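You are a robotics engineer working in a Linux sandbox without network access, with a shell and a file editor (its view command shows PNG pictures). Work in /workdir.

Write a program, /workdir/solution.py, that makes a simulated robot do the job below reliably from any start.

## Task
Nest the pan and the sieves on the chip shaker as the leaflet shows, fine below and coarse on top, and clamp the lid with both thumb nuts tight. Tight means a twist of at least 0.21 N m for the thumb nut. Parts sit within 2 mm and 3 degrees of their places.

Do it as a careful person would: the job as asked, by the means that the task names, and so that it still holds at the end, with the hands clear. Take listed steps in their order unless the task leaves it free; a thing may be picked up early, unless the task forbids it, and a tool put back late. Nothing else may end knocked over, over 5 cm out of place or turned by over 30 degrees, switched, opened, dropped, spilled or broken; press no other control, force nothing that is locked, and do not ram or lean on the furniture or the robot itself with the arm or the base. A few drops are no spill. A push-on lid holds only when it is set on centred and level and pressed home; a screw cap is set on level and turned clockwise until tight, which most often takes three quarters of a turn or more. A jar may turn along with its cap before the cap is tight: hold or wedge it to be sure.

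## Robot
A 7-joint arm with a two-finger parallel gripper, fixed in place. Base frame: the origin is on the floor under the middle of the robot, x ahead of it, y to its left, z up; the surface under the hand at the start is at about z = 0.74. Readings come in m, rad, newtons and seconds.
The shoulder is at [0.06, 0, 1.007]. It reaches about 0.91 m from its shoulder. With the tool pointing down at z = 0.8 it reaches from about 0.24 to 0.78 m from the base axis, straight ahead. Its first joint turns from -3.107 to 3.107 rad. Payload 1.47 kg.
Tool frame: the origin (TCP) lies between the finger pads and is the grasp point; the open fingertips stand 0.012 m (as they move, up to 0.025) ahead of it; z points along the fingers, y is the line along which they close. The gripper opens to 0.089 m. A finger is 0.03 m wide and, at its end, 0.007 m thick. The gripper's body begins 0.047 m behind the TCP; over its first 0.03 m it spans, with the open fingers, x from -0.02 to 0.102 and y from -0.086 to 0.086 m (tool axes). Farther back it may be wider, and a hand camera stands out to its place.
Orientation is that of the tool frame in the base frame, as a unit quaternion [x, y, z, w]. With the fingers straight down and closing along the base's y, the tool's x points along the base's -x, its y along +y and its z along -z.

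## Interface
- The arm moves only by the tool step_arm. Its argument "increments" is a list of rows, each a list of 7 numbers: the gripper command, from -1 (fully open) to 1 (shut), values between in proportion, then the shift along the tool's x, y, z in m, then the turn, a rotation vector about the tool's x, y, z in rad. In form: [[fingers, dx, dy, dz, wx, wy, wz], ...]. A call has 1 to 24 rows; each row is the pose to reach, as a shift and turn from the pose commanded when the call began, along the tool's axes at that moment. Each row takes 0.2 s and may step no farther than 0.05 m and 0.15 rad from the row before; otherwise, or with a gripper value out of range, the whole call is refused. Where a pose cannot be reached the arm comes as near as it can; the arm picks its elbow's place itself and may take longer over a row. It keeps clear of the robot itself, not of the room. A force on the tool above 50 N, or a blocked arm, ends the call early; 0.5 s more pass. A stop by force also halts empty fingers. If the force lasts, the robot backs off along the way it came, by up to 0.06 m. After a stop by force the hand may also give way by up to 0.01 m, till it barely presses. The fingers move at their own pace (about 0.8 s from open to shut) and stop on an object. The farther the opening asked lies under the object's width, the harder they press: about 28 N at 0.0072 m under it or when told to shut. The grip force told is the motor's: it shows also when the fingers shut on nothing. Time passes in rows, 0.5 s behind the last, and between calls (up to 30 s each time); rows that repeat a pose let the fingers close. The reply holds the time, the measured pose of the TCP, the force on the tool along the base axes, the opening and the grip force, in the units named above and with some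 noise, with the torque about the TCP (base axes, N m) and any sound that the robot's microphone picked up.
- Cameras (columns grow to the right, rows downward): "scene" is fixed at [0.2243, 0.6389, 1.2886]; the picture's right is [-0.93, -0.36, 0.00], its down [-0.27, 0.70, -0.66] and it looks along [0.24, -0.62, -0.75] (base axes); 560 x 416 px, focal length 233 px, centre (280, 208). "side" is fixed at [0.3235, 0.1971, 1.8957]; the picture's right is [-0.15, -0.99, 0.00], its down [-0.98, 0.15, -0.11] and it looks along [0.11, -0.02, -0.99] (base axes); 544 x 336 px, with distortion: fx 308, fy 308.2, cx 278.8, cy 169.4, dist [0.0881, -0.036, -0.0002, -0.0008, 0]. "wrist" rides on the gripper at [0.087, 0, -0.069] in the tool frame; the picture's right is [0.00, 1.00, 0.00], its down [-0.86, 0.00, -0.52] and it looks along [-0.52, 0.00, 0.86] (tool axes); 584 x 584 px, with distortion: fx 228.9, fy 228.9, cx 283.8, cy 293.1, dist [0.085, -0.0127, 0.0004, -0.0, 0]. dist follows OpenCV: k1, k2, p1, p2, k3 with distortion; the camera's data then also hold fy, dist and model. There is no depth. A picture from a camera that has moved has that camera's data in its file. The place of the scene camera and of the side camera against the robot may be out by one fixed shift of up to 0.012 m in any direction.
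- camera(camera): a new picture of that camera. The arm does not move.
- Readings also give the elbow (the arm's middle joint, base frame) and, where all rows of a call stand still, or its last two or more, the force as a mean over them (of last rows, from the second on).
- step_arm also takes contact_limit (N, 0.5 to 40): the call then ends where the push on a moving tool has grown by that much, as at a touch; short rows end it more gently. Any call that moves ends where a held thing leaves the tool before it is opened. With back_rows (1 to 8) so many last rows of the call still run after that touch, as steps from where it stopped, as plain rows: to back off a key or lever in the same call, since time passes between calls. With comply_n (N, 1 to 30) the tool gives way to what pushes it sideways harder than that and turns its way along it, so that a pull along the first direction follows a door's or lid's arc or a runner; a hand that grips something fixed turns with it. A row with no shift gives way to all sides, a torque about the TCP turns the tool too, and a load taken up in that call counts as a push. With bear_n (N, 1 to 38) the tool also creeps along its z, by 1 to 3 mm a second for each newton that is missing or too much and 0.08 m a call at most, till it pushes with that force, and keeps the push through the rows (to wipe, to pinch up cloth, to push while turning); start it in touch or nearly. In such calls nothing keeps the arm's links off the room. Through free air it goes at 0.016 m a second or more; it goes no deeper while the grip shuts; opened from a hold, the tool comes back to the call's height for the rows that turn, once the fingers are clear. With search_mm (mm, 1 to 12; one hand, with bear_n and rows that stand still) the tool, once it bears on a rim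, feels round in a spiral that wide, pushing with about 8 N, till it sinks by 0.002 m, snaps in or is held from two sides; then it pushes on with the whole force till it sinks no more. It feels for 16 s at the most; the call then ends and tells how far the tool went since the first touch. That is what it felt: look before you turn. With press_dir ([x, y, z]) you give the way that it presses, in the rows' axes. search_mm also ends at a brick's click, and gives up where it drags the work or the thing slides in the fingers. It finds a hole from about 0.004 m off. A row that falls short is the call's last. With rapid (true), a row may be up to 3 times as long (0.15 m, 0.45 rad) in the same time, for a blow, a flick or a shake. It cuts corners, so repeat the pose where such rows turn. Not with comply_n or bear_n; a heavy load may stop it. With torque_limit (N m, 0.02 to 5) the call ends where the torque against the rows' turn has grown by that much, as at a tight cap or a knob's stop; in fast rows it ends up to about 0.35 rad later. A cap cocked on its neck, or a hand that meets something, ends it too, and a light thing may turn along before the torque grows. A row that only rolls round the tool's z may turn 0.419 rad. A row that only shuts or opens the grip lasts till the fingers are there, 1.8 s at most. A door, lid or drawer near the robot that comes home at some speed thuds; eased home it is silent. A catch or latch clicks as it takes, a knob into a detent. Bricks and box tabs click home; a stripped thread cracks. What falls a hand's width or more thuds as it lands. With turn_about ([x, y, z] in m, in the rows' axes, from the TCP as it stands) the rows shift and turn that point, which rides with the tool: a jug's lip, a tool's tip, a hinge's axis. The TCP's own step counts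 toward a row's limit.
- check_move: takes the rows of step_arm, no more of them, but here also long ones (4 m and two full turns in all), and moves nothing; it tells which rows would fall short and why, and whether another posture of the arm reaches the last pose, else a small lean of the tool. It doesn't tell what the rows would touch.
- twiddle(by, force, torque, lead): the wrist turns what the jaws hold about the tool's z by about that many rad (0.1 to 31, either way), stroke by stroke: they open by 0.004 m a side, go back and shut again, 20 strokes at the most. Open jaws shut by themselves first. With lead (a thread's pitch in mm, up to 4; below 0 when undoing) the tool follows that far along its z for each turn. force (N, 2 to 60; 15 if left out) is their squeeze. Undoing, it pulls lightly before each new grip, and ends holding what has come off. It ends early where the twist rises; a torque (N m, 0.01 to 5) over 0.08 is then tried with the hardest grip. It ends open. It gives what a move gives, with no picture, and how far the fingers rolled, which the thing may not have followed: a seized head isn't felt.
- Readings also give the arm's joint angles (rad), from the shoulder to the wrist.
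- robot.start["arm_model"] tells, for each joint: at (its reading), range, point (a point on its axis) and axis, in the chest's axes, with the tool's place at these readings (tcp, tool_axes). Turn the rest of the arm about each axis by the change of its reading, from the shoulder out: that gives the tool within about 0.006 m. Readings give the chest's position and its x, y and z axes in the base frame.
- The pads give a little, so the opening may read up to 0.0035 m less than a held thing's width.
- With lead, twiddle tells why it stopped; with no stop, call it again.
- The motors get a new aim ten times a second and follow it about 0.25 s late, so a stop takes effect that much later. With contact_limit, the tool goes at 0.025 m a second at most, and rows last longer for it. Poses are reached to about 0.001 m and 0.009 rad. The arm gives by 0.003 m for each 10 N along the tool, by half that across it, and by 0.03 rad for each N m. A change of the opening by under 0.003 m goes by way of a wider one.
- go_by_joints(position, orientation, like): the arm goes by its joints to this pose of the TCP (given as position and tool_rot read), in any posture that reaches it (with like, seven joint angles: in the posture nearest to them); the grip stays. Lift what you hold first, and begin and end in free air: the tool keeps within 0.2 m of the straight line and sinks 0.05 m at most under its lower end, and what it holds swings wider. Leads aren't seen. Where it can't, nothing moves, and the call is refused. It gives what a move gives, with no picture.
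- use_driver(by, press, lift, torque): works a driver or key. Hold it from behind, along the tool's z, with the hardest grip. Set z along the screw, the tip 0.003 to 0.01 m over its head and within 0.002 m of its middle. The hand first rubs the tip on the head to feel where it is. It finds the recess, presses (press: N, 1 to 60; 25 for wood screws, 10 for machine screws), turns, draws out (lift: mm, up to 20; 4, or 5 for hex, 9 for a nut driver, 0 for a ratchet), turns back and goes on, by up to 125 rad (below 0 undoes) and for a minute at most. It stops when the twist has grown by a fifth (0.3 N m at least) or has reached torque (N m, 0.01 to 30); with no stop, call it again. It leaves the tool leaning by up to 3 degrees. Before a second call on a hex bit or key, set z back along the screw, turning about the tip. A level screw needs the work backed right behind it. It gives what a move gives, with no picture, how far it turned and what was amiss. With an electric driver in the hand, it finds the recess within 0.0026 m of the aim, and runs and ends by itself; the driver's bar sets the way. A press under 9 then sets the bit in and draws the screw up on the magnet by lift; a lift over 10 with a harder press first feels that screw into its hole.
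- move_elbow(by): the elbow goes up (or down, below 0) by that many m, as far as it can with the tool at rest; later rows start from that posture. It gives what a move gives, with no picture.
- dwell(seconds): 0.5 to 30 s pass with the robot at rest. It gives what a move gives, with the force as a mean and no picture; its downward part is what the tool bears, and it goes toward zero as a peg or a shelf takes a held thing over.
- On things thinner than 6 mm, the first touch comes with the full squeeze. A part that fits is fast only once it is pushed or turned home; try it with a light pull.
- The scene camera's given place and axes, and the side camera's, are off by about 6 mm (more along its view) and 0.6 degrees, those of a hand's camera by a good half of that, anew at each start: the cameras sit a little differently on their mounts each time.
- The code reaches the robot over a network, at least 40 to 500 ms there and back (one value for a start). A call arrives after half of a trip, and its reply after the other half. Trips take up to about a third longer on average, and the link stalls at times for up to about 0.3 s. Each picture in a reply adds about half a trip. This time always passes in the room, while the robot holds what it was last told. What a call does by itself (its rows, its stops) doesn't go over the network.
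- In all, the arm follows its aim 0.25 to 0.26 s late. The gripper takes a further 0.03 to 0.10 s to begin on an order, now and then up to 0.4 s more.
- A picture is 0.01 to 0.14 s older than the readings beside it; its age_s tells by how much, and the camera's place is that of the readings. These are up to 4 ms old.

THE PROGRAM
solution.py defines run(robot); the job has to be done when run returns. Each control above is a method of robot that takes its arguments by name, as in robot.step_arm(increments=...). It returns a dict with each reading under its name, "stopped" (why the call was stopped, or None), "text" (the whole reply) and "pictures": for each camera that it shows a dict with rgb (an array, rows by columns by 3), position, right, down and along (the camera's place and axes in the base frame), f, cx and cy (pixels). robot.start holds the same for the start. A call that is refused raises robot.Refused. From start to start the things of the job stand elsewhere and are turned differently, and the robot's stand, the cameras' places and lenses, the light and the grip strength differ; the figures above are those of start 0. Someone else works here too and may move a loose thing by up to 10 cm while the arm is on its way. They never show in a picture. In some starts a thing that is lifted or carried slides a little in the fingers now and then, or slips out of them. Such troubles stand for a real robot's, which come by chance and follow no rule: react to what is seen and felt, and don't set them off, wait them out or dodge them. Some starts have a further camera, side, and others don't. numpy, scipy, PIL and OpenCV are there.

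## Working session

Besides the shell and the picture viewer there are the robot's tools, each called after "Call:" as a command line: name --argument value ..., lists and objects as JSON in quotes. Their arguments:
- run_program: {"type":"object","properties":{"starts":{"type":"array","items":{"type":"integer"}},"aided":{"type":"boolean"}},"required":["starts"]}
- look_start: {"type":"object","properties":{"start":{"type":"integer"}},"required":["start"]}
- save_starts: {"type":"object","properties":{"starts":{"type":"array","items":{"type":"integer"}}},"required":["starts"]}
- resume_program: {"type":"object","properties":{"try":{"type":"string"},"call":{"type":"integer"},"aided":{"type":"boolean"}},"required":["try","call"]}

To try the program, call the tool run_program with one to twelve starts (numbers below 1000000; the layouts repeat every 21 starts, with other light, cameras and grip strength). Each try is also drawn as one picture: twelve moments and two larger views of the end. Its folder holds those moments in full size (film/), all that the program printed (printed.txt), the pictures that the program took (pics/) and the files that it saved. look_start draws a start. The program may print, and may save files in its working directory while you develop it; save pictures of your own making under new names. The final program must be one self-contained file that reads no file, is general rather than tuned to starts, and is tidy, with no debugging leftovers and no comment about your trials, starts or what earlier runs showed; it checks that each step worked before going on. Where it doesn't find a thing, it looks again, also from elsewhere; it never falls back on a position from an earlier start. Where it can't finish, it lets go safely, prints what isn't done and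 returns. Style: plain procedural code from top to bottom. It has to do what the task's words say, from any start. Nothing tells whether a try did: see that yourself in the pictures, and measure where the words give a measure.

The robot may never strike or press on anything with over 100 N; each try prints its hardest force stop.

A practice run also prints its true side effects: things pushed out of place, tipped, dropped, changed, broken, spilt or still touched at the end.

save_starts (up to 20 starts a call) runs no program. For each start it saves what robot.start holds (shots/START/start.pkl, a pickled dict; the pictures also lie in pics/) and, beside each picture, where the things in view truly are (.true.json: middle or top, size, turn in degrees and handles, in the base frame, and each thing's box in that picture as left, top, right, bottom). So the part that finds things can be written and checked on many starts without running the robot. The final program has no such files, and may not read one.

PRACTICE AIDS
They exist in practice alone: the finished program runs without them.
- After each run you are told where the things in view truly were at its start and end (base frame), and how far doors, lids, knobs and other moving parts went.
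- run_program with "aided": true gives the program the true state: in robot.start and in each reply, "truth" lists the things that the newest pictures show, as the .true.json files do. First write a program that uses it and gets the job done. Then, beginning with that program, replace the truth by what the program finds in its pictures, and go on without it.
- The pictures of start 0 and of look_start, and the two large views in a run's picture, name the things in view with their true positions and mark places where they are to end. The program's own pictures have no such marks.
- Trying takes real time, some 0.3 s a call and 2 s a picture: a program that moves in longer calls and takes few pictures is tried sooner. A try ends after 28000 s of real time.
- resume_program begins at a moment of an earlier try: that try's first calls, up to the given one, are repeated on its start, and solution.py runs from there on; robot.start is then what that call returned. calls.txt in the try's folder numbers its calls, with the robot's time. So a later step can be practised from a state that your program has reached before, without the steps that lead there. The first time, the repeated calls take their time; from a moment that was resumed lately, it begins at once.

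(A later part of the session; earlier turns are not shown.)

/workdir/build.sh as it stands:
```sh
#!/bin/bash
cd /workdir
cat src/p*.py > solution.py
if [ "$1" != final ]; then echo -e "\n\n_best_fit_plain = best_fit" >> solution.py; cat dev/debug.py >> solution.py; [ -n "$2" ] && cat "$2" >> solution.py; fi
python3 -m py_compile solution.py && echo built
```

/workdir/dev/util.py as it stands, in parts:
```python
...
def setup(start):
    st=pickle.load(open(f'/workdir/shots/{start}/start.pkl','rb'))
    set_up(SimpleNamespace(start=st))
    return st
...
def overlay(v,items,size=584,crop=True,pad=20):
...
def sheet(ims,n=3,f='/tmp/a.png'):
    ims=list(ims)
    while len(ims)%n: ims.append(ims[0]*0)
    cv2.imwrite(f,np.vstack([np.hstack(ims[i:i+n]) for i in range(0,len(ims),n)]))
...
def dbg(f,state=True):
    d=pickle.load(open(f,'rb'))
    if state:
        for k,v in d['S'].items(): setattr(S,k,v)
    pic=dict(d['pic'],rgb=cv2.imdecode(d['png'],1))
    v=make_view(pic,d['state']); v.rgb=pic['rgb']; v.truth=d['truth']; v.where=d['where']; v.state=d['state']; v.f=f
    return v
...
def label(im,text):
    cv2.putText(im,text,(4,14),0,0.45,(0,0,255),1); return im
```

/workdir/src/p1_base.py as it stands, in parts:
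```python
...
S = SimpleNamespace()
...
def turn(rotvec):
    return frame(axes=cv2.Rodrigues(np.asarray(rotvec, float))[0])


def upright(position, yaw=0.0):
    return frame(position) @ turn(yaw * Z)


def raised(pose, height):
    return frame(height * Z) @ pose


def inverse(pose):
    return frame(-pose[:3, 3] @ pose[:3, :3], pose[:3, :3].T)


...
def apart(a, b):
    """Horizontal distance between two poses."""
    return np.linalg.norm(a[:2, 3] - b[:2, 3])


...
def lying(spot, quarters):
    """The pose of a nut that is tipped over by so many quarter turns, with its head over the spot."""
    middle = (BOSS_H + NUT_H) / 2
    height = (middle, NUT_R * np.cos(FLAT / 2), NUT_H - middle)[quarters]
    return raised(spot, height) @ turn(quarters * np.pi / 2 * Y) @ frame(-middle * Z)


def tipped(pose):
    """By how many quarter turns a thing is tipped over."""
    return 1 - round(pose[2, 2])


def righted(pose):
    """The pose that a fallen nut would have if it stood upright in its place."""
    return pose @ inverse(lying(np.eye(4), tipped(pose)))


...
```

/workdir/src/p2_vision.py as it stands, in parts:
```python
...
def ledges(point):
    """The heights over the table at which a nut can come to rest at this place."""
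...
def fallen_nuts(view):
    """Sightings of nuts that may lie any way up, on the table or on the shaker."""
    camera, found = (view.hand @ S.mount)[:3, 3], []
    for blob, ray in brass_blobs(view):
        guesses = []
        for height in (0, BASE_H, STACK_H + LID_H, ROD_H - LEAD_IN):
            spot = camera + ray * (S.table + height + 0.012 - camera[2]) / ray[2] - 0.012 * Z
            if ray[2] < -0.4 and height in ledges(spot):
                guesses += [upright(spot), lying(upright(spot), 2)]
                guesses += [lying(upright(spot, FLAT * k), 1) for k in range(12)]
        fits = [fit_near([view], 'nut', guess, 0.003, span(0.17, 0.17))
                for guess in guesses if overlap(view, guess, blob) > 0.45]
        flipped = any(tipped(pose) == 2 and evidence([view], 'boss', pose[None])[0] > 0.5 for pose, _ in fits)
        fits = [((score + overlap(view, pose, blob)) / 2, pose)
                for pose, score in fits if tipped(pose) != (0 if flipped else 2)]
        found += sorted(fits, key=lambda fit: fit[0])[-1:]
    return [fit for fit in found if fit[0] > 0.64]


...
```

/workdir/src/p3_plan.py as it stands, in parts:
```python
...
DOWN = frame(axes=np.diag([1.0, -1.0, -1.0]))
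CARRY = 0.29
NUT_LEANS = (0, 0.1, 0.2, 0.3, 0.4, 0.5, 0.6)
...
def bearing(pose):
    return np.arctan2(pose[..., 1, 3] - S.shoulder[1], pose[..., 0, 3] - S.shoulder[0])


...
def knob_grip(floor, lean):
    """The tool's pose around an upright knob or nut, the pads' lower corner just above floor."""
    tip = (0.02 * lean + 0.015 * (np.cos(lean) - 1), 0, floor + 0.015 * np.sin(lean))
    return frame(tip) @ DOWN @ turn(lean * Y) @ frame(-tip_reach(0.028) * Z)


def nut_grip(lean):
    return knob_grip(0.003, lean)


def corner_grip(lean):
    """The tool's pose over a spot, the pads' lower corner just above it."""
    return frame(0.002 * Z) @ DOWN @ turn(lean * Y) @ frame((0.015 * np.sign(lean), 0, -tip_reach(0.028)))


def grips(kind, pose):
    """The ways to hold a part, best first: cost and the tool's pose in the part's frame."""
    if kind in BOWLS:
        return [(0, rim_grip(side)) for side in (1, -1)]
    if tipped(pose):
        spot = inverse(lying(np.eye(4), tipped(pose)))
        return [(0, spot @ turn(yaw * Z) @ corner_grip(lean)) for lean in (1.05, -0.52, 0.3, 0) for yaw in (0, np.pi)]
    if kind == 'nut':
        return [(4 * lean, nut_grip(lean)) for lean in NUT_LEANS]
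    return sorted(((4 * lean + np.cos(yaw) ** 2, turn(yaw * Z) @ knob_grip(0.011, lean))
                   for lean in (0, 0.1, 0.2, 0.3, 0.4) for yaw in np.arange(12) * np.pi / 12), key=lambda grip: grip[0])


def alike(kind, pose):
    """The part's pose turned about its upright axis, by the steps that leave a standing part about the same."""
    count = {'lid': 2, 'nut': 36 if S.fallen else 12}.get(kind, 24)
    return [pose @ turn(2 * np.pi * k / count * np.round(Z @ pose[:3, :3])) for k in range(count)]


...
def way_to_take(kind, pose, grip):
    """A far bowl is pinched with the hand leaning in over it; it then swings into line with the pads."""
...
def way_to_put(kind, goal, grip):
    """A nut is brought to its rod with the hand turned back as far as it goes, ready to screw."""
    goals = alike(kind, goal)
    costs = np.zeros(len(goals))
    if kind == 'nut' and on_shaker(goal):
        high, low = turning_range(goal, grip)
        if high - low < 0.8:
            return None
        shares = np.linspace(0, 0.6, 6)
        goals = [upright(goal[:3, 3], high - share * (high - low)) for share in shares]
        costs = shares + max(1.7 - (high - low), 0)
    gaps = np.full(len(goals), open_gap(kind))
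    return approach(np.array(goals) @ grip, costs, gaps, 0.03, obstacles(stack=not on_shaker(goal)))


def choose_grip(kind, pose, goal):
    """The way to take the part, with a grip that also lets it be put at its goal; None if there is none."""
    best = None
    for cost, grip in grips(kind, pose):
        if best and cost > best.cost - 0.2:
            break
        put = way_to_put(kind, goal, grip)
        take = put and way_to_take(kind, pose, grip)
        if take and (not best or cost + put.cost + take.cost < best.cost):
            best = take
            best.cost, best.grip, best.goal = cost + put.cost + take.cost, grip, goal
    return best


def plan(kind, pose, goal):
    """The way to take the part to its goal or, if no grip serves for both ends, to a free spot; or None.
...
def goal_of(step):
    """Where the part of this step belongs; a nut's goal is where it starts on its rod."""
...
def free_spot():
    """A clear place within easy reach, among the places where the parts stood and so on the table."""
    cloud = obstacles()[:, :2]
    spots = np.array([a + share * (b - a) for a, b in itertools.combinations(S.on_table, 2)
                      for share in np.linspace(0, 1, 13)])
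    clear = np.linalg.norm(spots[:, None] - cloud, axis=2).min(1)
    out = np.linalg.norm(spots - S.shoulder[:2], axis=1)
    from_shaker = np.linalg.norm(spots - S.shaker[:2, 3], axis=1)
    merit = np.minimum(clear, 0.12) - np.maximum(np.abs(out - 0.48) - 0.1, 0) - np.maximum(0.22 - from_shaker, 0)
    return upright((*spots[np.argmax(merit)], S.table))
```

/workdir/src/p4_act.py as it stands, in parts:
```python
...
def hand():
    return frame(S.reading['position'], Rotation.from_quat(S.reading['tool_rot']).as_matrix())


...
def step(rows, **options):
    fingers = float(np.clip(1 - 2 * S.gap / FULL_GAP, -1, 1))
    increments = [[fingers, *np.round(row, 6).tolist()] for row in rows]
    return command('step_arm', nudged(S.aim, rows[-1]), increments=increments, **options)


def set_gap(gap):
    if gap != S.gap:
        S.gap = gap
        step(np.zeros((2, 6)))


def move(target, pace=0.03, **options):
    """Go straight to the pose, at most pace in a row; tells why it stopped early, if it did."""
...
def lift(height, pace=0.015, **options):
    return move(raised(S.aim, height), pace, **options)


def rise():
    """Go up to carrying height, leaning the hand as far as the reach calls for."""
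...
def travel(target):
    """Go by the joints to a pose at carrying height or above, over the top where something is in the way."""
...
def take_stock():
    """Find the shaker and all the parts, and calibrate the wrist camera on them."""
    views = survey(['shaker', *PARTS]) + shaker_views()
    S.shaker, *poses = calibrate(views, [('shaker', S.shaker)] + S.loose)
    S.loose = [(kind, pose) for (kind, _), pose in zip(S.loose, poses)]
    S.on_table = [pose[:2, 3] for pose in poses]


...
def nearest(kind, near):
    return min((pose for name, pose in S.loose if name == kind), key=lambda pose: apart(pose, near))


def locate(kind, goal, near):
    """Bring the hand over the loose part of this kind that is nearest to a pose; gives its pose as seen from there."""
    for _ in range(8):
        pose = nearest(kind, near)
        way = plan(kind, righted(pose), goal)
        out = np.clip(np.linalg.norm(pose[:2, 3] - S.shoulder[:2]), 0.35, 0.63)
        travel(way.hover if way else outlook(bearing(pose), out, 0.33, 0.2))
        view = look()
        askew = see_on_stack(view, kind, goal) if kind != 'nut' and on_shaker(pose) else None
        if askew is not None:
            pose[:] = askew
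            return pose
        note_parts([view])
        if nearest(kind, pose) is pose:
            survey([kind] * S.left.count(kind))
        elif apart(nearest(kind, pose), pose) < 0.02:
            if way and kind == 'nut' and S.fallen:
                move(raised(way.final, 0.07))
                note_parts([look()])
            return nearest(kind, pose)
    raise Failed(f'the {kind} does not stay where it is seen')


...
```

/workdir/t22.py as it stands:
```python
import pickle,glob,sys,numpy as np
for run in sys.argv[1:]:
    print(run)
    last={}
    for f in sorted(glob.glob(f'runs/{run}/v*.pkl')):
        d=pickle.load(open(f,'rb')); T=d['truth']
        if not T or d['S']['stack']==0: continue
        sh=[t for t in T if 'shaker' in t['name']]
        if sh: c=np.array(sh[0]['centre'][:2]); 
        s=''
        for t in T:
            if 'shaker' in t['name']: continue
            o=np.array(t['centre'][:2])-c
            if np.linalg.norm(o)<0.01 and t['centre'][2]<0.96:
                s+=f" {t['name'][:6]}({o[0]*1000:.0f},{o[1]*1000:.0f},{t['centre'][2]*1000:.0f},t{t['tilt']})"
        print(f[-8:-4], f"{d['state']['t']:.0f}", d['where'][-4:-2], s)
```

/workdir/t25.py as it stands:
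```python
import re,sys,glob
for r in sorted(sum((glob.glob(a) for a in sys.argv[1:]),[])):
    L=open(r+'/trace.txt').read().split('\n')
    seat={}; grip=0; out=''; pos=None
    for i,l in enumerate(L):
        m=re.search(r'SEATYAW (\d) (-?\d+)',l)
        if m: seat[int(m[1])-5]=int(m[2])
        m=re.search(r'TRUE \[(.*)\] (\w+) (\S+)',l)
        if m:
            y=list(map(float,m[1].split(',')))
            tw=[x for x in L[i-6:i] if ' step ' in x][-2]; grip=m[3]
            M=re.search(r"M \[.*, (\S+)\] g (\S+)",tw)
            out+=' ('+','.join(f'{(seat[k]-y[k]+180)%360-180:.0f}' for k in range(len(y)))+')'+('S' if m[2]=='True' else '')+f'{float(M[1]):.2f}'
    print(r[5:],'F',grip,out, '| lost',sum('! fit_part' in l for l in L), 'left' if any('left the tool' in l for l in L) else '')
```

View /tmp/a.png

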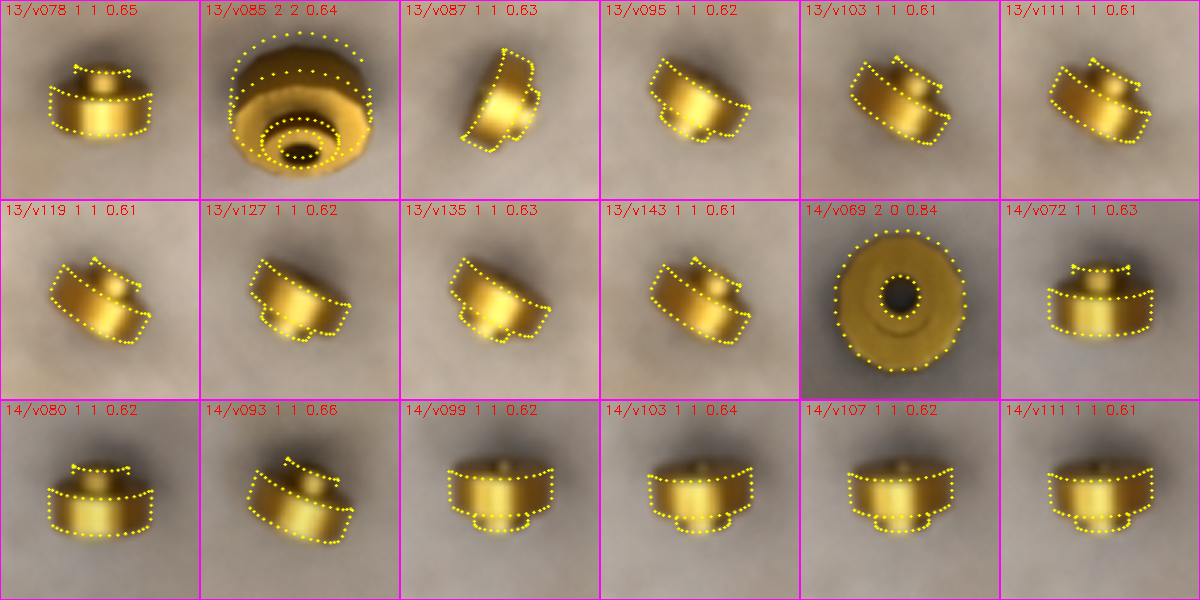

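```bash
cd /workdir; python3 - <<'E'
p='src/p2_vision.py'; s=open(p).read()
s=s.replace("fit[0] > 0.64","fit[0] > 0.56")
open(p,'w').write(s)
p='src/p3_plan.py'; s=open(p).read()
s=s.replace('''        spot = inverse(lying(np.eye(4), tipped(pose)))
        return [(0, spot @ turn(yaw * Z) @ corner_grip(lean)) for lean in (1.05, -0.52, 0.3, 0) for yaw in (0, np.pi)]
''','''        return [(lean, inverse(pose) @ righted(pose) @ turn(yaw * Z) @ corner_grip(lean))
                for lean in (0, 0.3, 0.6) for yaw in (0, np.pi)]
''')
s=s.replace('''def grips(kind, pose):''','''def righting_grip(pose):
    """A grip on a fallen nut that leans so far over that the hand can give it a quarter turn towards upright."""
    return inverse(pose) @ righted(pose) @ turn(np.pi * Z) @ corner_grip(1.05)


def grips(kind, pose):''')
s=s.replace('''    """A nut is brought to its rod with the hand turned back as far as it goes, ready to screw."""
    goals = alike(kind, goal)
    costs = np.zeros(len(goals))
''','''    """The way to the goal, with the part turned so that it is ready for what comes next; or None.

    On its rod a nut is to be screwed, and on its side it is to be taken again and righted.
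    """
    goals = alike(kind, goal)
    costs = np.zeros(len(goals))
    if tipped(goal) == 1:
        takes = [way_to_take(kind, same, righting_grip(same)) for same in goals]
        costs = np.array([take.cost if take else 100 for take in takes])
''')
s=s.replace('''def choose_grip(kind, pose, goal):
    """The way to take the part, with a grip that also lets it be put at its goal; None if there is none."""
    best = None
    for cost, grip in grips(kind, pose):''','''def choose_grip(kind, pose, goal):
    """The way to take the part, with a grip that also lets it be put at its goal; None if there is none."""
    best = None
    for cost, grip in grips(kind, pose) if tipped(goal) == tipped(pose) else [(0, righting_grip(pose))]:''')
s=s.replace("np.maximum(np.abs(out - 0.48) - 0.1, 0)","np.maximum(np.abs(out - 0.57) - 0.04, 0)")
open(p,'w').write(s)
E
cat > t32.py <<'E'
exec(open('dev/util.py').read())
for st in (2,7,8,13,14,19):
    setup(st)
    f=sorted(glob.glob(f'runs/025_start{st}/v*.pkl'))[-1]
    v=dbg(f); S.held=None
    fs=free_spot(); print(st,'free',fs[:2,3],np.linalg.norm(fs[:2,3]-S.shoulder[:2]).round(2))
    rng=np.random.default_rng(st); res=''; t0=time.time()
    for k in range(14):
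        if k==0 and st in (2,7): xy={2:(0.598,-0.341),7:(0.228,-0.239)}[st]
        else:
            xy=S.on_table[rng.integers(7)]+rng.normal(0,0.06,2)
        spot=upright((*xy,S.table),rng.uniform(0,6.3))
        if 0 not in ledges(spot[:3,3]) or not 0.3<np.linalg.norm(xy-S.shoulder[:2])<0.75: continue
        pose=lying(spot,2 if k%2==0 else 1); seq=str(tipped(pose))
        for n in range(5):
            S.loose=[('nut',pose)]
            if not plan('nut',righted(pose),goal_of(5)): seq+='n'
            g=goal_of(5); w=plan('nut',pose,g)
            if not w: seq+='X'; break
            if w.goal is g: seq+='!'; break
            p=way_to_put('nut',w.goal,w.grip); pose=p.final@inverse(w.grip); seq+=str(tipped(pose))
        res+=' '+seq
    print(res, round(time.time()-t0))
E
timeout 570 python3 t32.py; cat t11.py | head -30
```

```text
2 free [ 0.6266 -0.1952] 0.6
 2nX 110! 210! 110! 110! 110! 210! 110! 37
7 free [ 0.1637 -0.5953] 0.6
 110! 210! 110! 210! 110! 210! 110! 2210! 10! 210! 10! 210! 110! 42
8 free [ 0.6087 -0.23  ] 0.59
 210! 210! 110! 210! 10! 210! 110! 210! 110! 32
13 free [0.6312 0.213 ] 0.61
 2210! 10! 2nX 110! 2210! 110! 210! 110! 210! 10! 210! 10! 210! 52
14 free [ 0.652  -0.0451] 0.59
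 210! 10! 210! 110! 210! 110! 110! 210! 110! 2210! 47
19 free [ 0.4595 -0.4602] 0.61
 210! 110! 210! 110! 210! 110! 210! 210! 10! 210! 110! 210! 110! 55
exec(open('dev/util.py').read())
for s in map(int,sys.argv[1:]):
    st=setup(s); T=truth(s)
    P=lambda t:upright((*t['centre'][:2],0.74),np.radians(t['yaw']))
    S.loose=[(NAMES.get(t['name'],t['name']),P(t)) for t in T if t['name']!='chip shaker']
    S.shaker=[P(t) for t in T if t['name']=='chip shaker'][0]
    S.on_table=[p[:2,3] for k,p in S.loose]
    out=f'{s:2d} |'
    t0=time.time()
    for i,kind in enumerate(list(S.left)):
        goal=goal_of(i)
        pose=nearest(kind,goal)
        w=plan(kind,pose,goal)
        S.loose=[x for x in S.loose if x[1] is not pose]
        if not w: out+=f' {kind} FAIL'
        elif w.goal is not goal: out+=f' {kind} ASIDE'
        else:
            p=way_to_put(kind,goal,w.grip)
            bad=sum(way_to_put(kind,goal,w.grip@frame(d)) is None for d in 0.005*np.array([X,-X,Z,-Z]))
            out+=f' {kind[:4]} L{tilt_of(w.final):.1f} c{w.clear*1000:.0f},{p.clear*1000:.0f}'+'!'*bad
            if kind=='nut':
                g,hi,lo=turning_grip(goal); h2,l2=turning_range(goal,w.grip); out+=f' R{h2-l2:.1f} S{tilt_of(g):.1f},{hi-lo:.1f}'
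        if i<4: S.stack=BASE_H+i*0.034+BOWL_H
        if i==4: S.lid=frame(STACK_H*Z)
    print(out,f'{time.time()-t0:.1f}s')
```

```bash
cd /workdir; python3 - <<'E'
p='src/p3_plan.py'; s=open(p).read()
s=s.replace("tip = (0.02 * lean + 0.015 * (np.cos(lean) - 1), 0, floor + 0.015 * np.sin(lean))","tip = (0.02 * lean + 0.015 * np.sign(lean) * (np.cos(lean) - 1), 0, floor + 0.015 * abs(np.sin(lean)))")
s=s.replace("return [(4 * lean, nut_grip(lean)) for lean in NUT_LEANS]","return [(4 * abs(lean), nut_grip(lean)) for lean in NUT_LEANS] + [(3, nut_grip(-0.3))] * S.fallen")
s=s.replace("4 * abs(lean), nut_grip","4 * lean, nut_grip")
s=s.replace('''return [(lean, inverse(pose) @ righted(pose) @ turn(yaw * Z) @ corner_grip(lean))
                for lean in (0, 0.3, 0.6) for yaw in (0, np.pi)]''','''return [(abs(lean), inverse(pose) @ righted(pose) @ turn(yaw * Z) @ corner_grip(lean))
                for lean in (0, 0.3, -0.3, 0.6) for yaw in (0, np.pi)]''')
open(p,'w').write(s)
E
sed -i 's/for st in (2,7,8,13,14,19)/for st in (2,13)/' t32.py; timeout 300 python3 t32.py; python3 t11.py 6 10 0 | cut -c1-250; ./build.sh dbg dev/ex15.py
```

```text
2 free [ 0.6266 -0.1952] 0.6
 2X 110! 210! 110! 110! 110! 210! 110! 48
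13 free [0.6312 0.213 ] 0.61
 2210! 10! 2X 110! 2210! 110! 210! 110! 210! 10! 210! 10! 210! 58
 6 | pan L0.0 c39,14 fine L0.0 c33,13 medi L0.3 c29,20 coar L0.0 c39,17 lid L0.0 c32,29 nut FAIL nut L0.0 c24,21 R3.8 S0.0,3.8 6.8s
10 | pan L0.0 c22,14 fine L0.0 c39,14 medi L0.2 c32,33 coar L0.0 c39,52 lid L0.0 c32,29 nut L0.2 c23,21 R2.0 S0.2,2.0 nut L0.0 c24,15 R3.8 S0.0,3.8 5.3s
 0 | pan L0.0 c26,14 fine L0.0 c39,14 medi L0.0 c39,20 coar L0.1 c36,17 lid L0.0 c32,29 nut L0.0 c20,21 R3.8 S0.0,3.8 nut L0.1 c24,18 R3.4 S0.0,3.8 5.7s
built
```

Call:
run_program --starts '[2,7,8,13,14,19]' --aided true

```text
start 2: the program ran to its end; ended at 311 s after 195 calls; force stops 0; side effects: none; picture: runs/026_start2/film.png
truly, at the start (base frame, m): chip shaker middle [0.47, -0.367, 0.844], turned 175.0 degrees; catch pan middle [0.649, -0.476, 0.761], turned 88.0 degrees; fine sieve middle [0.603, 0.085, 0.761], turned -95.0 degrees; medium sieve middle [0.503, -0.677, 0.761], turned -3.0 degrees; coarse sieve middle [0.763, -0.075, 0.761], turned -119.0 degrees; clamp lid middle [0.343, -0.129, 0.755], turned 69.0 degrees; thumb nut middle [0.616, -0.311, 0.748], turned -163.0 degrees; thumb nut middle [0.424, -0.537, 0.748], turned -74.0 degrees
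truly, at the end (base frame, m): chip shaker middle [0.47, -0.367, 0.844], turned 175.0 degrees; catch pan middle [0.47, -0.367, 0.807], turned 51.0 degrees; fine sieve middle [0.47, -0.367, 0.841], turned 48.0 degrees; medium sieve middle [0.47, -0.367, 0.875], turned -69.0 degrees; coarse sieve middle [0.47, -0.367, 0.909], turned -169.0 degrees; clamp lid middle [0.471, -0.367, 0.945], turned -4.0 degrees; thumb nut middle [0.694, -0.379, 0.755], turned -131.0 degrees; thumb nut middle [0.424, -0.537, 0.748], turned -74.0 degrees; leaflet middle [0.83, -0.416, 0.873], turned -94.0 degrees
DROP nut 0.12 [((0.424, -0.537, 0.748), 0), ((0.694, -0.379, 0.755), 90)]
Stopped: the nut cannot be reached with a grip that is clear of the other things. Not done: fitting the nut, fitting the nut, clamping the lid
end t 311.1 views 58 cpu 51

start 7: the program ran to its end; ended at 1113 s after 638 calls; force stops 0; side effects: sv nut0 was dropped, not set down; picture: runs/026_start7/film.png
truly, at the start (base frame, m): chip shaker middle [0.412, -0.489, 0.844], turned -137.0 degrees; catch pan middle [0.292, -0.636, 0.761], turned -156.0 degrees; fine sieve middle [0.564, -0.559, 0.761], turned 59.0 degrees; medium sieve middle [0.099, -0.575, 0.761], turned -131.0 degrees; coarse sieve middle [0.665, -0.291, 0.761], turned -177.0 degrees; clamp lid middle [0.424, -0.203, 0.755], turned -41.0 degrees; thumb nut middle [0.332, -0.382, 0.748], turned 134.0 degrees; thumb nut middle [0.238, -0.369, 0.748], turned -134.0 degrees
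truly, at the end (base frame, m): chip shaker middle [0.412, -0.489, 0.844], turned -137.0 degrees; catch pan middle [0.413, -0.49, 0.807], turned -23.0 degrees; fine sieve middle [0.412, -0.489, 0.841], turned 87.0 degrees; medium sieve middle [0.413, -0.489, 0.875], turned -147.0 degrees; coarse sieve middle [0.411, -0.49, 0.909], turned 122.0 degrees; clamp lid middle [0.411, -0.488, 0.945], turned -137.0 degrees; thumb nut middle [0.36, -0.538, 0.944], turned 173.0 degrees; thumb nut middle [0.464, -0.439, 0.944], turned -41.0 degrees; leaflet middle [0.718, -0.694, 0.873], turned -139.0 degrees
DROP nut 0.27 [((0.238, -0.369, 0.748), 0), ((0.293, -0.325, 0.748), 180)]
DROP nut 0.09 [((0.188, -0.59, 0.748), 0), ((0.464, -0.439, 0.944), 0)]
DROP nut 0.19 [((0.077, -0.589, 0.748), 0), ((0.464, -0.439, 0.944), 0)]
DROP nut 0.12 [((0.114, -0.581, 0.748), 0), ((0.464, -0.439, 0.944), 0)]
Done: the stack is nested and both nuts are tight.
end t 1112.6 views 104 cpu 64

start 8: the program ran to its end; ended at 1045 s after 696 calls; force stops 0; side effects: sv nut0 was dropped, not set down; picture: runs/026_start8/film.png
truly, at the start (base frame, m): chip shaker middle [0.383, -0.402, 0.844], turned 13.0 degrees; catch pan middle [0.641, -0.284, 0.761], turned 140.0 degrees; fine sieve middle [0.739, 0.166, 0.761], turned -25.0 degrees; medium sieve middle [0.727, -0.569, 0.761], turned -114.0 degrees; coarse sieve middle [0.683, -0.06, 0.761], turned -51.0 degrees; clamp lid middle [0.446, 0.041, 0.755], turned -100.0 degrees; thumb nut middle [0.463, -0.19, 0.748], turned 102.0 degrees; thumb nut middle [0.576, -0.146, 0.748], turned 10.0 degrees
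truly, at the end (base frame, m): chip shaker middle [0.383, -0.402, 0.844], turned 13.0 degrees; catch pan middle [0.383, -0.403, 0.807], turned -175.0 degrees; fine sieve middle [0.384, -0.402, 0.841], turned -56.0 degrees; medium sieve middle [0.383, -0.402, 0.875], turned -177.0 degrees; coarse sieve middle [0.383, -0.402, 0.909], turned -97.0 degrees; clamp lid middle [0.383, -0.403, 0.945], turned -168.0 degrees; thumb nut middle [0.313, -0.418, 0.944], turned -15.0 degrees; thumb nut middle [0.454, -0.386, 0.944], turned 53.0 degrees
DROP nut 0.3 [((0.473, -0.071, 0.748), 180), ((0.576, -0.146, 0.748), 0)]
DROP nut 0.12 [((0.454, -0.386, 0.944), 0), ((0.588, 0.037, 0.748), 0)]
DROP nut 0.08 [((0.438, -0.011, 0.748), 180), ((0.454, -0.386, 0.944), 0)]
Done: the stack is nested and both nuts are tight.
end t 1045.0 views 126 cpu 90

start 13: the program ran to its end; ended at 976 s after 639 calls; force stops 0; side effects: sv nut0 was dropped, not set down; picture: runs/026_start13/film.png
truly, at the start (base frame, m): chip shaker middle [0.498, 0.012, 0.844], turned -161.0 degrees; catch pan middle [0.726, 0.075, 0.761], turned -178.0 degrees; fine sieve middle [0.496, 0.405, 0.761], turned -74.0 degrees; medium sieve middle [0.403, -0.204, 0.761], turned -141.0 degrees; coarse sieve middle [0.721, 0.382, 0.761], turned -46.0 degrees; clamp lid middle [0.49, 0.23, 0.755], turned -82.0 degrees; thumb nut middle [0.652, -0.044, 0.748], turned 53.0 degrees; thumb nut middle [0.583, -0.294, 0.748], turned -142.0 degrees
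truly, at the end (base frame, m): chip shaker middle [0.498, 0.012, 0.844], turned -161.0 degrees; catch pan middle [0.498, 0.013, 0.807], turned 171.0 degrees; fine sieve middle [0.498, 0.012, 0.841], turned -114.0 degrees; medium sieve middle [0.497, 0.013, 0.875], turned -92.0 degrees; coarse sieve middle [0.497, 0.013, 0.909], turned -152.0 degrees; clamp lid middle [0.498, 0.012, 0.945], turned -162.0 degrees; thumb nut middle [0.43, -0.011, 0.944], turned -3.0 degrees; thumb nut middle [0.566, 0.035, 0.944], turned -34.0 degrees
DROP nut 0.21 [((0.583, -0.294, 0.748), 0), ((0.839, -0.147, 0.755), 90)]
DROP nut 0.21 [((0.566, 0.035, 0.944), 0), ((0.728, 0.216, 0.748), 0)]
DROP nut 0.25 [((0.566, 0.035, 0.944), 0), ((0.702, 0.197, 0.755), 90)]
Done: the stack is nested and both nuts are tight.
end t 975.7 views 105 cpu 76

start 14: the program ran to its end; ended at 998 s after 587 calls; force stops 0; side effects: sv nut0 was dropped, not set down; picture: runs/026_start14/film.png
truly, at the start (base frame, m): chip shaker middle [0.45, 0.078, 0.844], turned 102.0 degrees; catch pan middle [0.665, -0.079, 0.761], turned 2.0 degrees; fine sieve middle [0.725, 0.38, 0.761], turned 19.0 degrees; medium sieve middle [0.679, -0.265, 0.761], turned 159.0 degrees; coarse sieve middle [0.75, 0.102, 0.761], turned 27.0 degrees; clamp lid middle [0.496, 0.325, 0.755], turned -66.0 degrees; thumb nut middle [0.419, -0.139, 0.748], turned 14.0 degrees; thumb nut middle [0.567, -0.125, 0.748], turned 82.0 degrees
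truly, at the end (base frame, m): chip shaker middle [0.45, 0.078, 0.844], turned 102.0 degrees; catch pan middle [0.449, 0.078, 0.807], turned -92.0 degrees; fine sieve middle [0.449, 0.078, 0.841], turned 2.0 degrees; medium sieve middle [0.45, 0.078, 0.875], turned 141.0 degrees; coarse sieve middle [0.45, 0.078, 0.909], turned 53.0 degrees; clamp lid middle [0.449, 0.079, 0.945], turned -79.0 degrees; thumb nut middle [0.435, 0.148, 0.944], turned 132.0 degrees; thumb nut middle [0.464, 0.007, 0.944], turned 163.0 degrees
DROP nut 0.27 [((0.567, -0.125, 0.748), 0), ((0.573, -0.005, 0.748), 180)]
DROP nut 0.3 [((0.464, 0.007, 0.944), 0), ((0.613, 0.01, 0.748), 180)]
Done: the stack is nested and both nuts are tight.
end t 997.2 views 95 cpu 60

start 19: the program ran to its end; ended at 903 s after 582 calls; force stops 0; side effects: none; picture: runs/026_start19/film.png
truly, at the start (base frame, m): chip shaker middle [0.495, -0.055, 0.844], turned -168.0 degrees; catch pan middle [0.767, -0.336, 0.761], turned 162.0 degrees; fine sieve middle [0.688, 0.122, 0.761], turned 135.0 degrees; medium sieve middle [0.431, -0.471, 0.761], turned 114.0 degrees; coarse sieve middle [0.7, -0.1, 0.761], turned -111.0 degrees; clamp lid middle [0.495, 0.184, 0.755], turned -63.0 degrees; thumb nut middle [0.541, -0.451, 0.748], turned -60.0 degrees; thumb nut middle [0.559, -0.291, 0.748], turned 147.0 degrees
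truly, at the end (base frame, m): chip shaker middle [0.495, -0.055, 0.844], turned -168.0 degrees; catch pan middle [0.496, -0.056, 0.807], turned 119.0 degrees; fine sieve middle [0.496, -0.055, 0.841], turned 131.0 degrees; medium sieve middle [0.495, -0.056, 0.875], turned 172.0 degrees; coarse sieve middle [0.496, -0.056, 0.909], turned -114.0 degrees; clamp lid middle [0.495, -0.056, 0.945], turned -168.0 degrees; thumb nut middle [0.541, -0.451, 0.748], turned -60.0 degrees; thumb nut middle [0.559, -0.291, 0.754], turned -120.0 degrees
DROP nut 0.11 [((0.541, -0.451, 0.748), 0), ((0.637, -0.378, 0.748), 180)]
Stopped: the nut could not be brought to its place. Not done: fitting the nut, fitting the nut, clamping the lid
end t 903.2 views 142 cpu 127
```

```bash
cd /workdir; for s in 19 2; do echo == $s; awk '/DROP/{f=1} f' runs/026_start$s/trace.txt | grep -E "DROP|< plan|> set_aside|! [a-z_]* (Lost|Fail)|< locate|look .*thumb|STOP|stopped" | grep -v "! fit_part\|! fetch\|torque" | sed -E "s/ M \[[^]]*\]//; s/ +/ /g; s/0\.([0-9]{4})/.\1/g; s/stopped in row.*/STOP/; s/\[nut, (<[^>]*>), <[^>]*>\]/\1/" | cut -c1-140 | head -36; done; python3 t25.py 'runs/026*' | cut -c1-330; python3 t26.py 'runs/026*'
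```

```text
== 19
 458.7 #343 DROP nut 0.11 [((0.541, -0.451, 0.748), 0), ((0.637, -0.378, 0.748), 180)]
 463.2 #350 < plan <.5606 -.2281 .7389 y0.0 t0.0> = way(<.5606 -.2281 .7651 y-20.0 t0.0 v> c0.024)
 464.8 #352 look 81 thumb nut[0.637, -0.378, 0.748]y-75.0t180
 464.8 #352 < plan <.6379 -.3784 .7389 y-4.0 t0.0> = way(<.6379 -.3784 .7651 y-34.0 t0.0 v> c0.024)
 473.5 #356 < locate = <.6374 -.3778 .7549 y178.2 t0.0 v>
 473.5 #356 < plan <.6374 -.3778 .7549 y178.2 t0.0 v> = way(<.6266 -.3711 .7654 y-31.8 t60.2 v> c0.011)
 491.0 #366 look 85 thumb nut[0.638, -0.378, 0.803]y-76.0t180
 493.6 #367 > set_aside [<.4847 -.3232 .7534 y0.0 t90.0>]
 497.7 #369 look 86 thumb nut[0.481, -0.32, 1.014]y-121.0t99
 503.5 #371 step 14 {'contact_limit': 3} <.4938 -.3304 .7693 y-39.9 t29.8 v> e [0.5, -0.0, 7.2] F [-0.2, -0.2, 0.2] g .0286 STOP
 509.6 #375 < plan <.4763 -.3161 .7389 y140.0 t0.0> = way(<.4763 -.3161 .7651 y-40.0 t0.0 v> c0.024)
 511.5 #377 look 87 thumb nut[0.48, -0.319, 0.754]y-131.0t90
 515.5 #379 < locate = <.4702 -.3097 .7534 y-40.3 t90.0>
 515.5 #379 < plan <.4702 -.3097 .7534 y-40.3 t90.0> = way(<.4786 -.3168 .7641 y-40.3 t0.0 v> c0.023)
 533.7 #387 look 90 thumb nut[0.481, -0.316, 0.808]y-131.0t90
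 536.3 #388 > set_aside [<.6296 .1374 .7534 y0.0 t90.0>]
 539.8 #390 look 91 thumb nut[0.628, 0.151, 1.018]y10.0t90
 545.7 #392 step 14 {'contact_limit': 3} <.6280 .1462 .7651 y99.9 t0.1 v> e [0.1, -0.9, 4.2] F [-0.5, 0.3, 1.0] g 0.029 STOP
 550.8 #395 < plan <.6277 .1483 .7389 y100.0 t0.0> = way(<.6277 .1483 .7651 y10.0 t0.0 v> c0.024)
 553.6 #397 look 92 thumb nut[0.627, 0.15, 0.754]y10.0t90
 553.6 #397 < plan <.6277 .1472 .7389 y-79.8 t0.0> = way(<.6277 .1472 .7651 y10.2 t0.0 v> c0.024)
 558.6 #400 < locate = <.6256 .1575 .7534 y-79.4 t90.0>
 558.6 #400 < plan <.6256 .1575 .7534 y-79.4 t90.0> = way(<.6276 .1467 .7641 y100.6 t0.0 v> c0.023)
 575.2 #409 look 96 thumb nut[0.627, 0.149, 0.808]y10.0t90
 577.6 #410 > set_aside [<.5653 -.2948 .7534 y0.0 t90.0>]
 581.2 #412 look 97 thumb nut[0.558, -0.291, 1.019]y-120.0t90
 587.5 #414 step 14 {'contact_limit': 3} <.5560 -.2887 .7653 y-30.3 t0.0 v> e [0.5, 0.4, 4.2] F [-0.4, 0.6, -0.2] g .0286 STOP
 592.9 #417 < plan <.5558 -.2893 .7389 y150.0 t0.0> = way(<.5558 -.2893 .7651 y-30.0 t0.0 v> c0.024)
 592.9 #418 look 98 thumb nut[0.559, -0.291, 0.754]y-120.0t90
 596.5 #420 < locate = <.5475 -.2837 .7534 y-29.7 t90.0>
 596.5 #420 < plan <.5475 -.2837 .7534 y-29.7 t90.0> = way(<.5570 -.2891 .7641 y-29.7 t0.0 v> c0.023)
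 613.4 #428 look 101 thumb nut[0.56, -0.29, 0.808]y-120.0t90
 616.0 #429 > set_aside [<.6296 .1374 .7534 y0.0 t90.0>]
 619.1 #431 look 102 thumb nut[0.627, 0.151, 1.019]y10.0t90
 625.1 #433 step 14 {'contact_limit': 3} <.6281 .1496 .7651 y99.7 t0.3 v> e [0.7, 1.7, 5.5] F [0.1, -0.3, 1.0] g .0286 STOP
 630.2 #436 < plan <.6277 .1483 .7389 y100.0 t0.0> = way(<.6277 .1483 .7651 y10.0 t0.0 v> c0.024)
== 2
 278.8 #180 DROP nut 0.12 [((0.424, -0.537, 0.748), 0), ((0.694, -0.379, 0.755), 90)]
 285.1 #187 < plan <.5708 -.3473 .7398 y0.0 t0.0> = None
 292.1 #189 look 55 thumb nut[0.694, -0.379, 0.755]y-131.0t90
 292.1 #189 < plan <.6960 -.3809 .7398 y-41.8 t0.0> = way(<.6957 -.3800 .7685 y-71.8 t11.5 v> c0.016)
 300.4 #193 < locate = <.6882 -.3733 .7543 y-41.7 t90.0>
 300.4 #193 < plan <.6882 -.3733 .7543 y-41.7 t90.0> = None
026_start13 F 27.5  (-56,-29)0.00 (-34,-29)0.08 (-34,-8)0.07 (-13,-8)0.09 (-13,13)0.12 (5,13)0.16 (5,35)S0.31 (15,35)S0.21 (15,35)S0.21 (24,35)S0.37 (24,35)S0.16 (30,35)S0.29 (30,35)S0.13 (31,35)S0.16 | lost 8 left
026_start14 F 28.3  (-58,-32)0.03 (-36,-32)0.04 (-36,-11)0.01 (-15,-11)-0.01 (-15,11)0.04 (2,11)0.14 (2,32)0.08 (26,32)S0.31 (26,35)S0.13 (44,35)S0.22 (44,35)S0.26 (44,35)S0.13 (44,40)S0.15 (44,40)S0.07 (44,40)S0.23 | lost 6 
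026_start19 F 0  | lost 19 
026_start2 F 0  | lost 4 
026_start7 F 23.9  (-47,-37)0.02 (-25,-37)0.06 (-25,-16)0.07 (-3,-16)0.07 (-3,6)0.08 (7,6)0.14 (7,17)0.06 (14,17)0.11 (14,32)S0.22 (22,32)S0.22 (22,32)S0.09 (23,32)S0.08 (23,32)S0.22 (26,32)S0.15 (26,33)S0.17 (32,33)S0.15 | lost 7 
026_start8 F 25.8  (-45,-29)0.05 (-24,-29)0.03 (-24,-8)0.03 (-3,-8)0.06 (-3,14)0.14 (17,14)0.13 (17,31)S0.41 (30,31)S0.38 (30,39)S0.37 (30,39)S0.17 (30,39)S0.21 (34,39)S0.15 (34,39)S0.24 (34,39)S0.22 | lost 10 
026_start13  0,1 0,0 0,1 0,1 0,0 | run 0,0 0,0 -1,0 0,0 0,1 0,0 | tight 0,0 0,0 0,0 -1,0 0,-1 0,0
026_start14  -1,0 -1,0 0,0 0,0 0,1 | run 0,0 0,0 0,0 0,0 -1,0 0,0 | tight 0,0 0,0 0,0 0,0 0,0 0,0
026_start7   1,-1 0,0 1,0 0,-1 0,-1 | run 0,0 0,0 0,0 -1,0 -1,2 0,0 | tight 0,0 0,0 0,0 0,0 0,0 0,0
026_start8   0,-1 1,0 0,0 0,0 0,-1 | run 0,0 0,0 0,0 0,0 0,0 0,0 | tight 0,0 0,0 0,0 0,0 0,0 0,0
a rms radial [0.96 0.41 0.41 0.41 0.65]
b rms radial [0.96 0.41 0.65 0.65 1.08]
c rms radial [0.96 0.41 0.65 0.82 0.96]
flip run [0.   0.   0.12 0.12 0.62 0.  ] tight [0.   0.   0.   0.12 0.12 0.  ]
```

```bash
cd /workdir; cat > t33.py <<'E'
exec(open('dev/util.py').read())
setup(19); ims=[]
for n in (86,87,88,89,90,91,92,94,95,96,98,99):
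    v=dbg(f'runs/026_start19/v{n:03d}.pkl')
    if S.held: p=v.hand@S.load; s=0
    else: s,p=max(fallen_nuts(v),key=lambda f:-apart(f[1],v.hand))
    ims.append(label(overlay(v,[('nut',p)],200,pad=14),f"{n} {v.where[-3][:6]} {s:.2f} {np.degrees(np.arctan2(p[1,2],p[0,2])):.0f}"))
sheet(ims,6)
E
python3 t33.py
```

```text
(no output)
```

View /tmp/a.png

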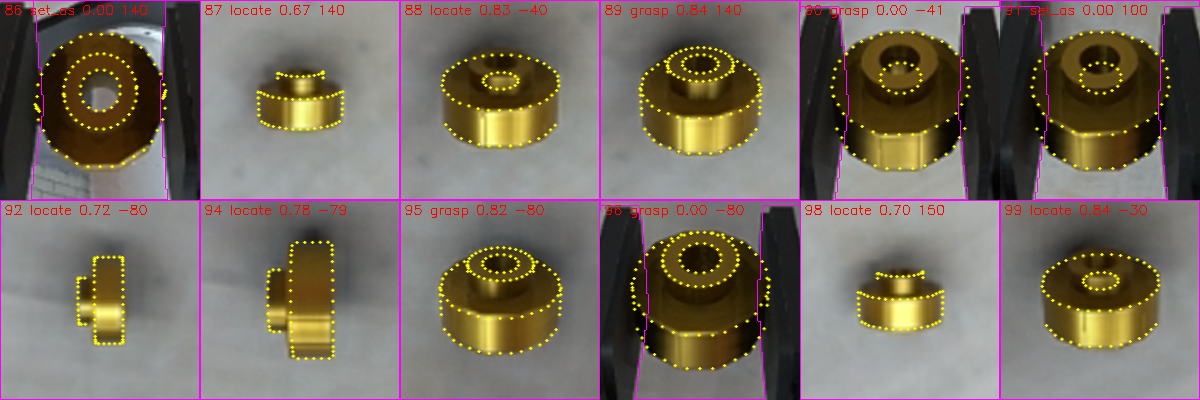

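```bash
cd /workdir; python3 - <<'E'
p='src/p4_act.py'; s=open(p).read()
s=s.replace('''            if way and kind == 'nut' and S.fallen:
''','''            # Whether a fallen nut is upside down shows only from close by.
            if way and kind == 'nut' and S.fallen and tipped(nearest(kind, pose)) != 1:
''')
open(p,'w').write(s)
p='src/p3_plan.py'; s=open(p).read()
s=s.replace("for lean in (0, 0.3, -0.3, 0.6) for yaw","for lean in (0, 0.15, 0.3, -0.3, 0.6) for yaw")
open(p,'w').write(s)
E
for s in 7 13 14; do python3 t22.py 026_start$s | awk '{k=$0; sub(/^[^]]*\]/,"",k); if (k!=p) {print q; print}; p=k; q=$0}' | grep clamp | sed 's/catch.*medium([^)]*)//' | cut -c1-150; echo; done; grep -n "> run_down\|< run_down" runs/026_start7/trace.txt | cut -c1-100
```

```text
v035 198 ['fit_part', 'stack']   coarse(0,-1,909,t0) clamp (0,-1,945,t0)
v050 306 ['start_nut', 'start_nut']   coarse(0,-1,909,t0) clamp (0,-1,945,t0)
v051 443 ['fetch', 'locate']   coarse(-1,-1,909,t0) clamp (-1,0,945,t0)
v084 676 ['start_nut', 'start_nut']   coarse(-1,-1,909,t0) clamp (-1,0,945,t0)
v085 844 ['tighten', 'tighten']   coarse(-1,-1,909,t0) clamp (-1,1,945,t0)

v043 238 ['fit_part', 'stack']   coarse(0,1,909,t0) clamp (0,0,945,t0)
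v087 648 ['start_nut', 'start_nut']   coarse(0,1,909,t0) clamp (0,0,945,t0)
v088 765 ['tighten', 'tighten']   coarse(0,1,909,t0) clamp (0,1,945,t0)
v088 765 ['tighten', 'tighten']   coarse(0,1,909,t0) clamp (0,1,945,t0)
v089 780 ['tighten', 'tighten']   coarse(0,1,909,t0) clamp (0,0,945,t0)
v089 780 ['tighten', 'tighten']   coarse(0,1,909,t0) clamp (0,0,945,t0)
v090 796 ['tighten', 'tighten']   coarse(-1,1,909,t0) clamp (0,0,945,t0)

v035 204 ['fit_part', 'stack']   coarse(0,0,909,t0) clamp (0,1,945,t0)
v050 308 ['start_nut', 'start_nut']   coarse(0,0,909,t0) clamp (0,1,945,t0)
v051 436 ['fetch', 'locate']   coarse(0,0,909,t0) clamp (1,1,945,t0)
v076 628 ['start_nut', 'start_nut']   coarse(0,0,909,t0) clamp (1,1,945,t0)
v077 757 ['tighten', 'tighten']   coarse(0,0,909,t0) clamp (-1,1,945,t0)

395: 327.9 #192  > run_down [<0.4646 -0.4400 0.9416 y-118.6 t0.0>]
474: 439.2 #247  < run_down  = <0.4646 -0.4400 0.9349 y-97.0 t0.0>
741: 695.5 #411  > run_down [<0.3580 -0.5375 0.9416 y-132.0 t0.0>]
820: 843.8 #466  < run_down  = <0.3580 -0.5375 0.9349 y-110.6 t0.0>
```

```bash
cd /workdir; cat > dev/ex16.py <<'E'

def do_job():
    lift(max(0, S.table + 0.36 - hand()[2, 3]), 0.03)
    take_stock()
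    spot = free_spot(); spot = upright(spot[:3, 3], bearing(spot))
    travel(raised(spot @ DOWN, CARRY))
    out = ''
    for gap, lean in ((0.004, 0), (0.029, 0), (0.044, 0), (0.029, 0.4), (0.044, 0.4)):
        set_gap(gap)
        final = spot @ knob_grip(0, lean)
        move(raised(final, 0.012))
        move(raised(final, -0.008), 0.0005, contact_limit=2)
        step(np.zeros((3, 6)))
        out += f' g{gap} l{lean}: {1000 * (hand() - final)[2, 3]:.1f} (F{S.reading["ft_force"][2]})'
        lift(0.02)
    print('table', S.table, out)
    rise()
E
./build.sh dbg dev/ex16.py
```

```text
built
```

Call:
run_program --starts '[7,14]' --aided true

```text
start 7: the program ran to its end; ended at 95 s after 44 calls; force stops 0; side effects: none; picture: runs/027_start7/film.png
truly, at the start (base frame, m): chip shaker middle [0.412, -0.489, 0.844], turned -137.0 degrees; catch pan middle [0.292, -0.636, 0.761], turned -156.0 degrees; fine sieve middle [0.564, -0.559, 0.761], turned 59.0 degrees; medium sieve middle [0.099, -0.575, 0.761], turned -131.0 degrees; coarse sieve middle [0.665, -0.291, 0.761], turned -177.0 degrees; clamp lid middle [0.424, -0.203, 0.755], turned -41.0 degrees; thumb nut middle [0.332, -0.382, 0.748], turned 134.0 degrees; thumb nut middle [0.238, -0.369, 0.748], turned -134.0 degrees
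truly, at the end (base frame, m): chip shaker middle [0.412, -0.489, 0.844], turned -137.0 degrees; catch pan middle [0.292, -0.636, 0.761], turned -156.0 degrees; fine sieve middle [0.564, -0.559, 0.761], turned 59.0 degrees; medium sieve middle [0.099, -0.575, 0.761], turned -131.0 degrees; coarse sieve middle [0.665, -0.291, 0.761], turned -177.0 degrees; clamp lid middle [0.424, -0.203, 0.755], turned -41.0 degrees; thumb nut middle [0.332, -0.382, 0.748], turned 134.0 degrees; thumb nut middle [0.238, -0.369, 0.748], turned -134.0 degrees
table 0.7395714271953158  g0.004 l0: 1.9 (F0.2) g0.029 l0: 2.1 (F0.5) g0.044 l0: 1.0 (F-0.5) g0.029 l0.4: 2.3 (F0.3) g0.044 l0.4: 0.9 (F0.4)
Done: the stack is nested and both nuts are tight.
end t 95.2 views 6 cpu 7

start 14: the program ran to its end; ended at 102 s after 44 calls; force stops 0; side effects: none; picture: runs/027_start14/film.png
truly, at the start (base frame, m): chip shaker middle [0.45, 0.078, 0.844], turned 102.0 degrees; catch pan middle [0.665, -0.079, 0.761], turned 2.0 degrees; fine sieve middle [0.725, 0.38, 0.761], turned 19.0 degrees; medium sieve middle [0.679, -0.265, 0.761], turned 159.0 degrees; coarse sieve middle [0.75, 0.102, 0.761], turned 27.0 degrees; clamp lid middle [0.496, 0.325, 0.755], turned -66.0 degrees; thumb nut middle [0.419, -0.139, 0.748], turned 14.0 degrees; thumb nut middle [0.567, -0.125, 0.748], turned 82.0 degrees
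truly, at the end (base frame, m): chip shaker middle [0.45, 0.078, 0.844], turned 102.0 degrees; catch pan middle [0.665, -0.079, 0.761], turned 2.0 degrees; fine sieve middle [0.725, 0.38, 0.761], turned 19.0 degrees; medium sieve middle [0.679, -0.265, 0.761], turned 159.0 degrees; coarse sieve middle [0.75, 0.102, 0.761], turned 27.0 degrees; clamp lid middle [0.496, 0.325, 0.755], turned -66.0 degrees; thumb nut middle [0.419, -0.139, 0.748], turned 14.0 degrees; thumb nut middle [0.567, -0.125, 0.748], turned 82.0 degrees; leaflet middle [0.951, -0.017, 0.873], turned -91.0 degrees
table 0.7389021785027912  g0.004 l0: 2.7 (F0.4) g0.029 l0: 2.9 (F2.0) g0.044 l0: 1.7 (F-0.1) g0.029 l0.4: 7.5 (F0.5) g0.044 l0.4: 5.6 (F0.7)
Done: the stack is nested and both nuts are tight.
end t 102.0 views 6 cpu 8
```

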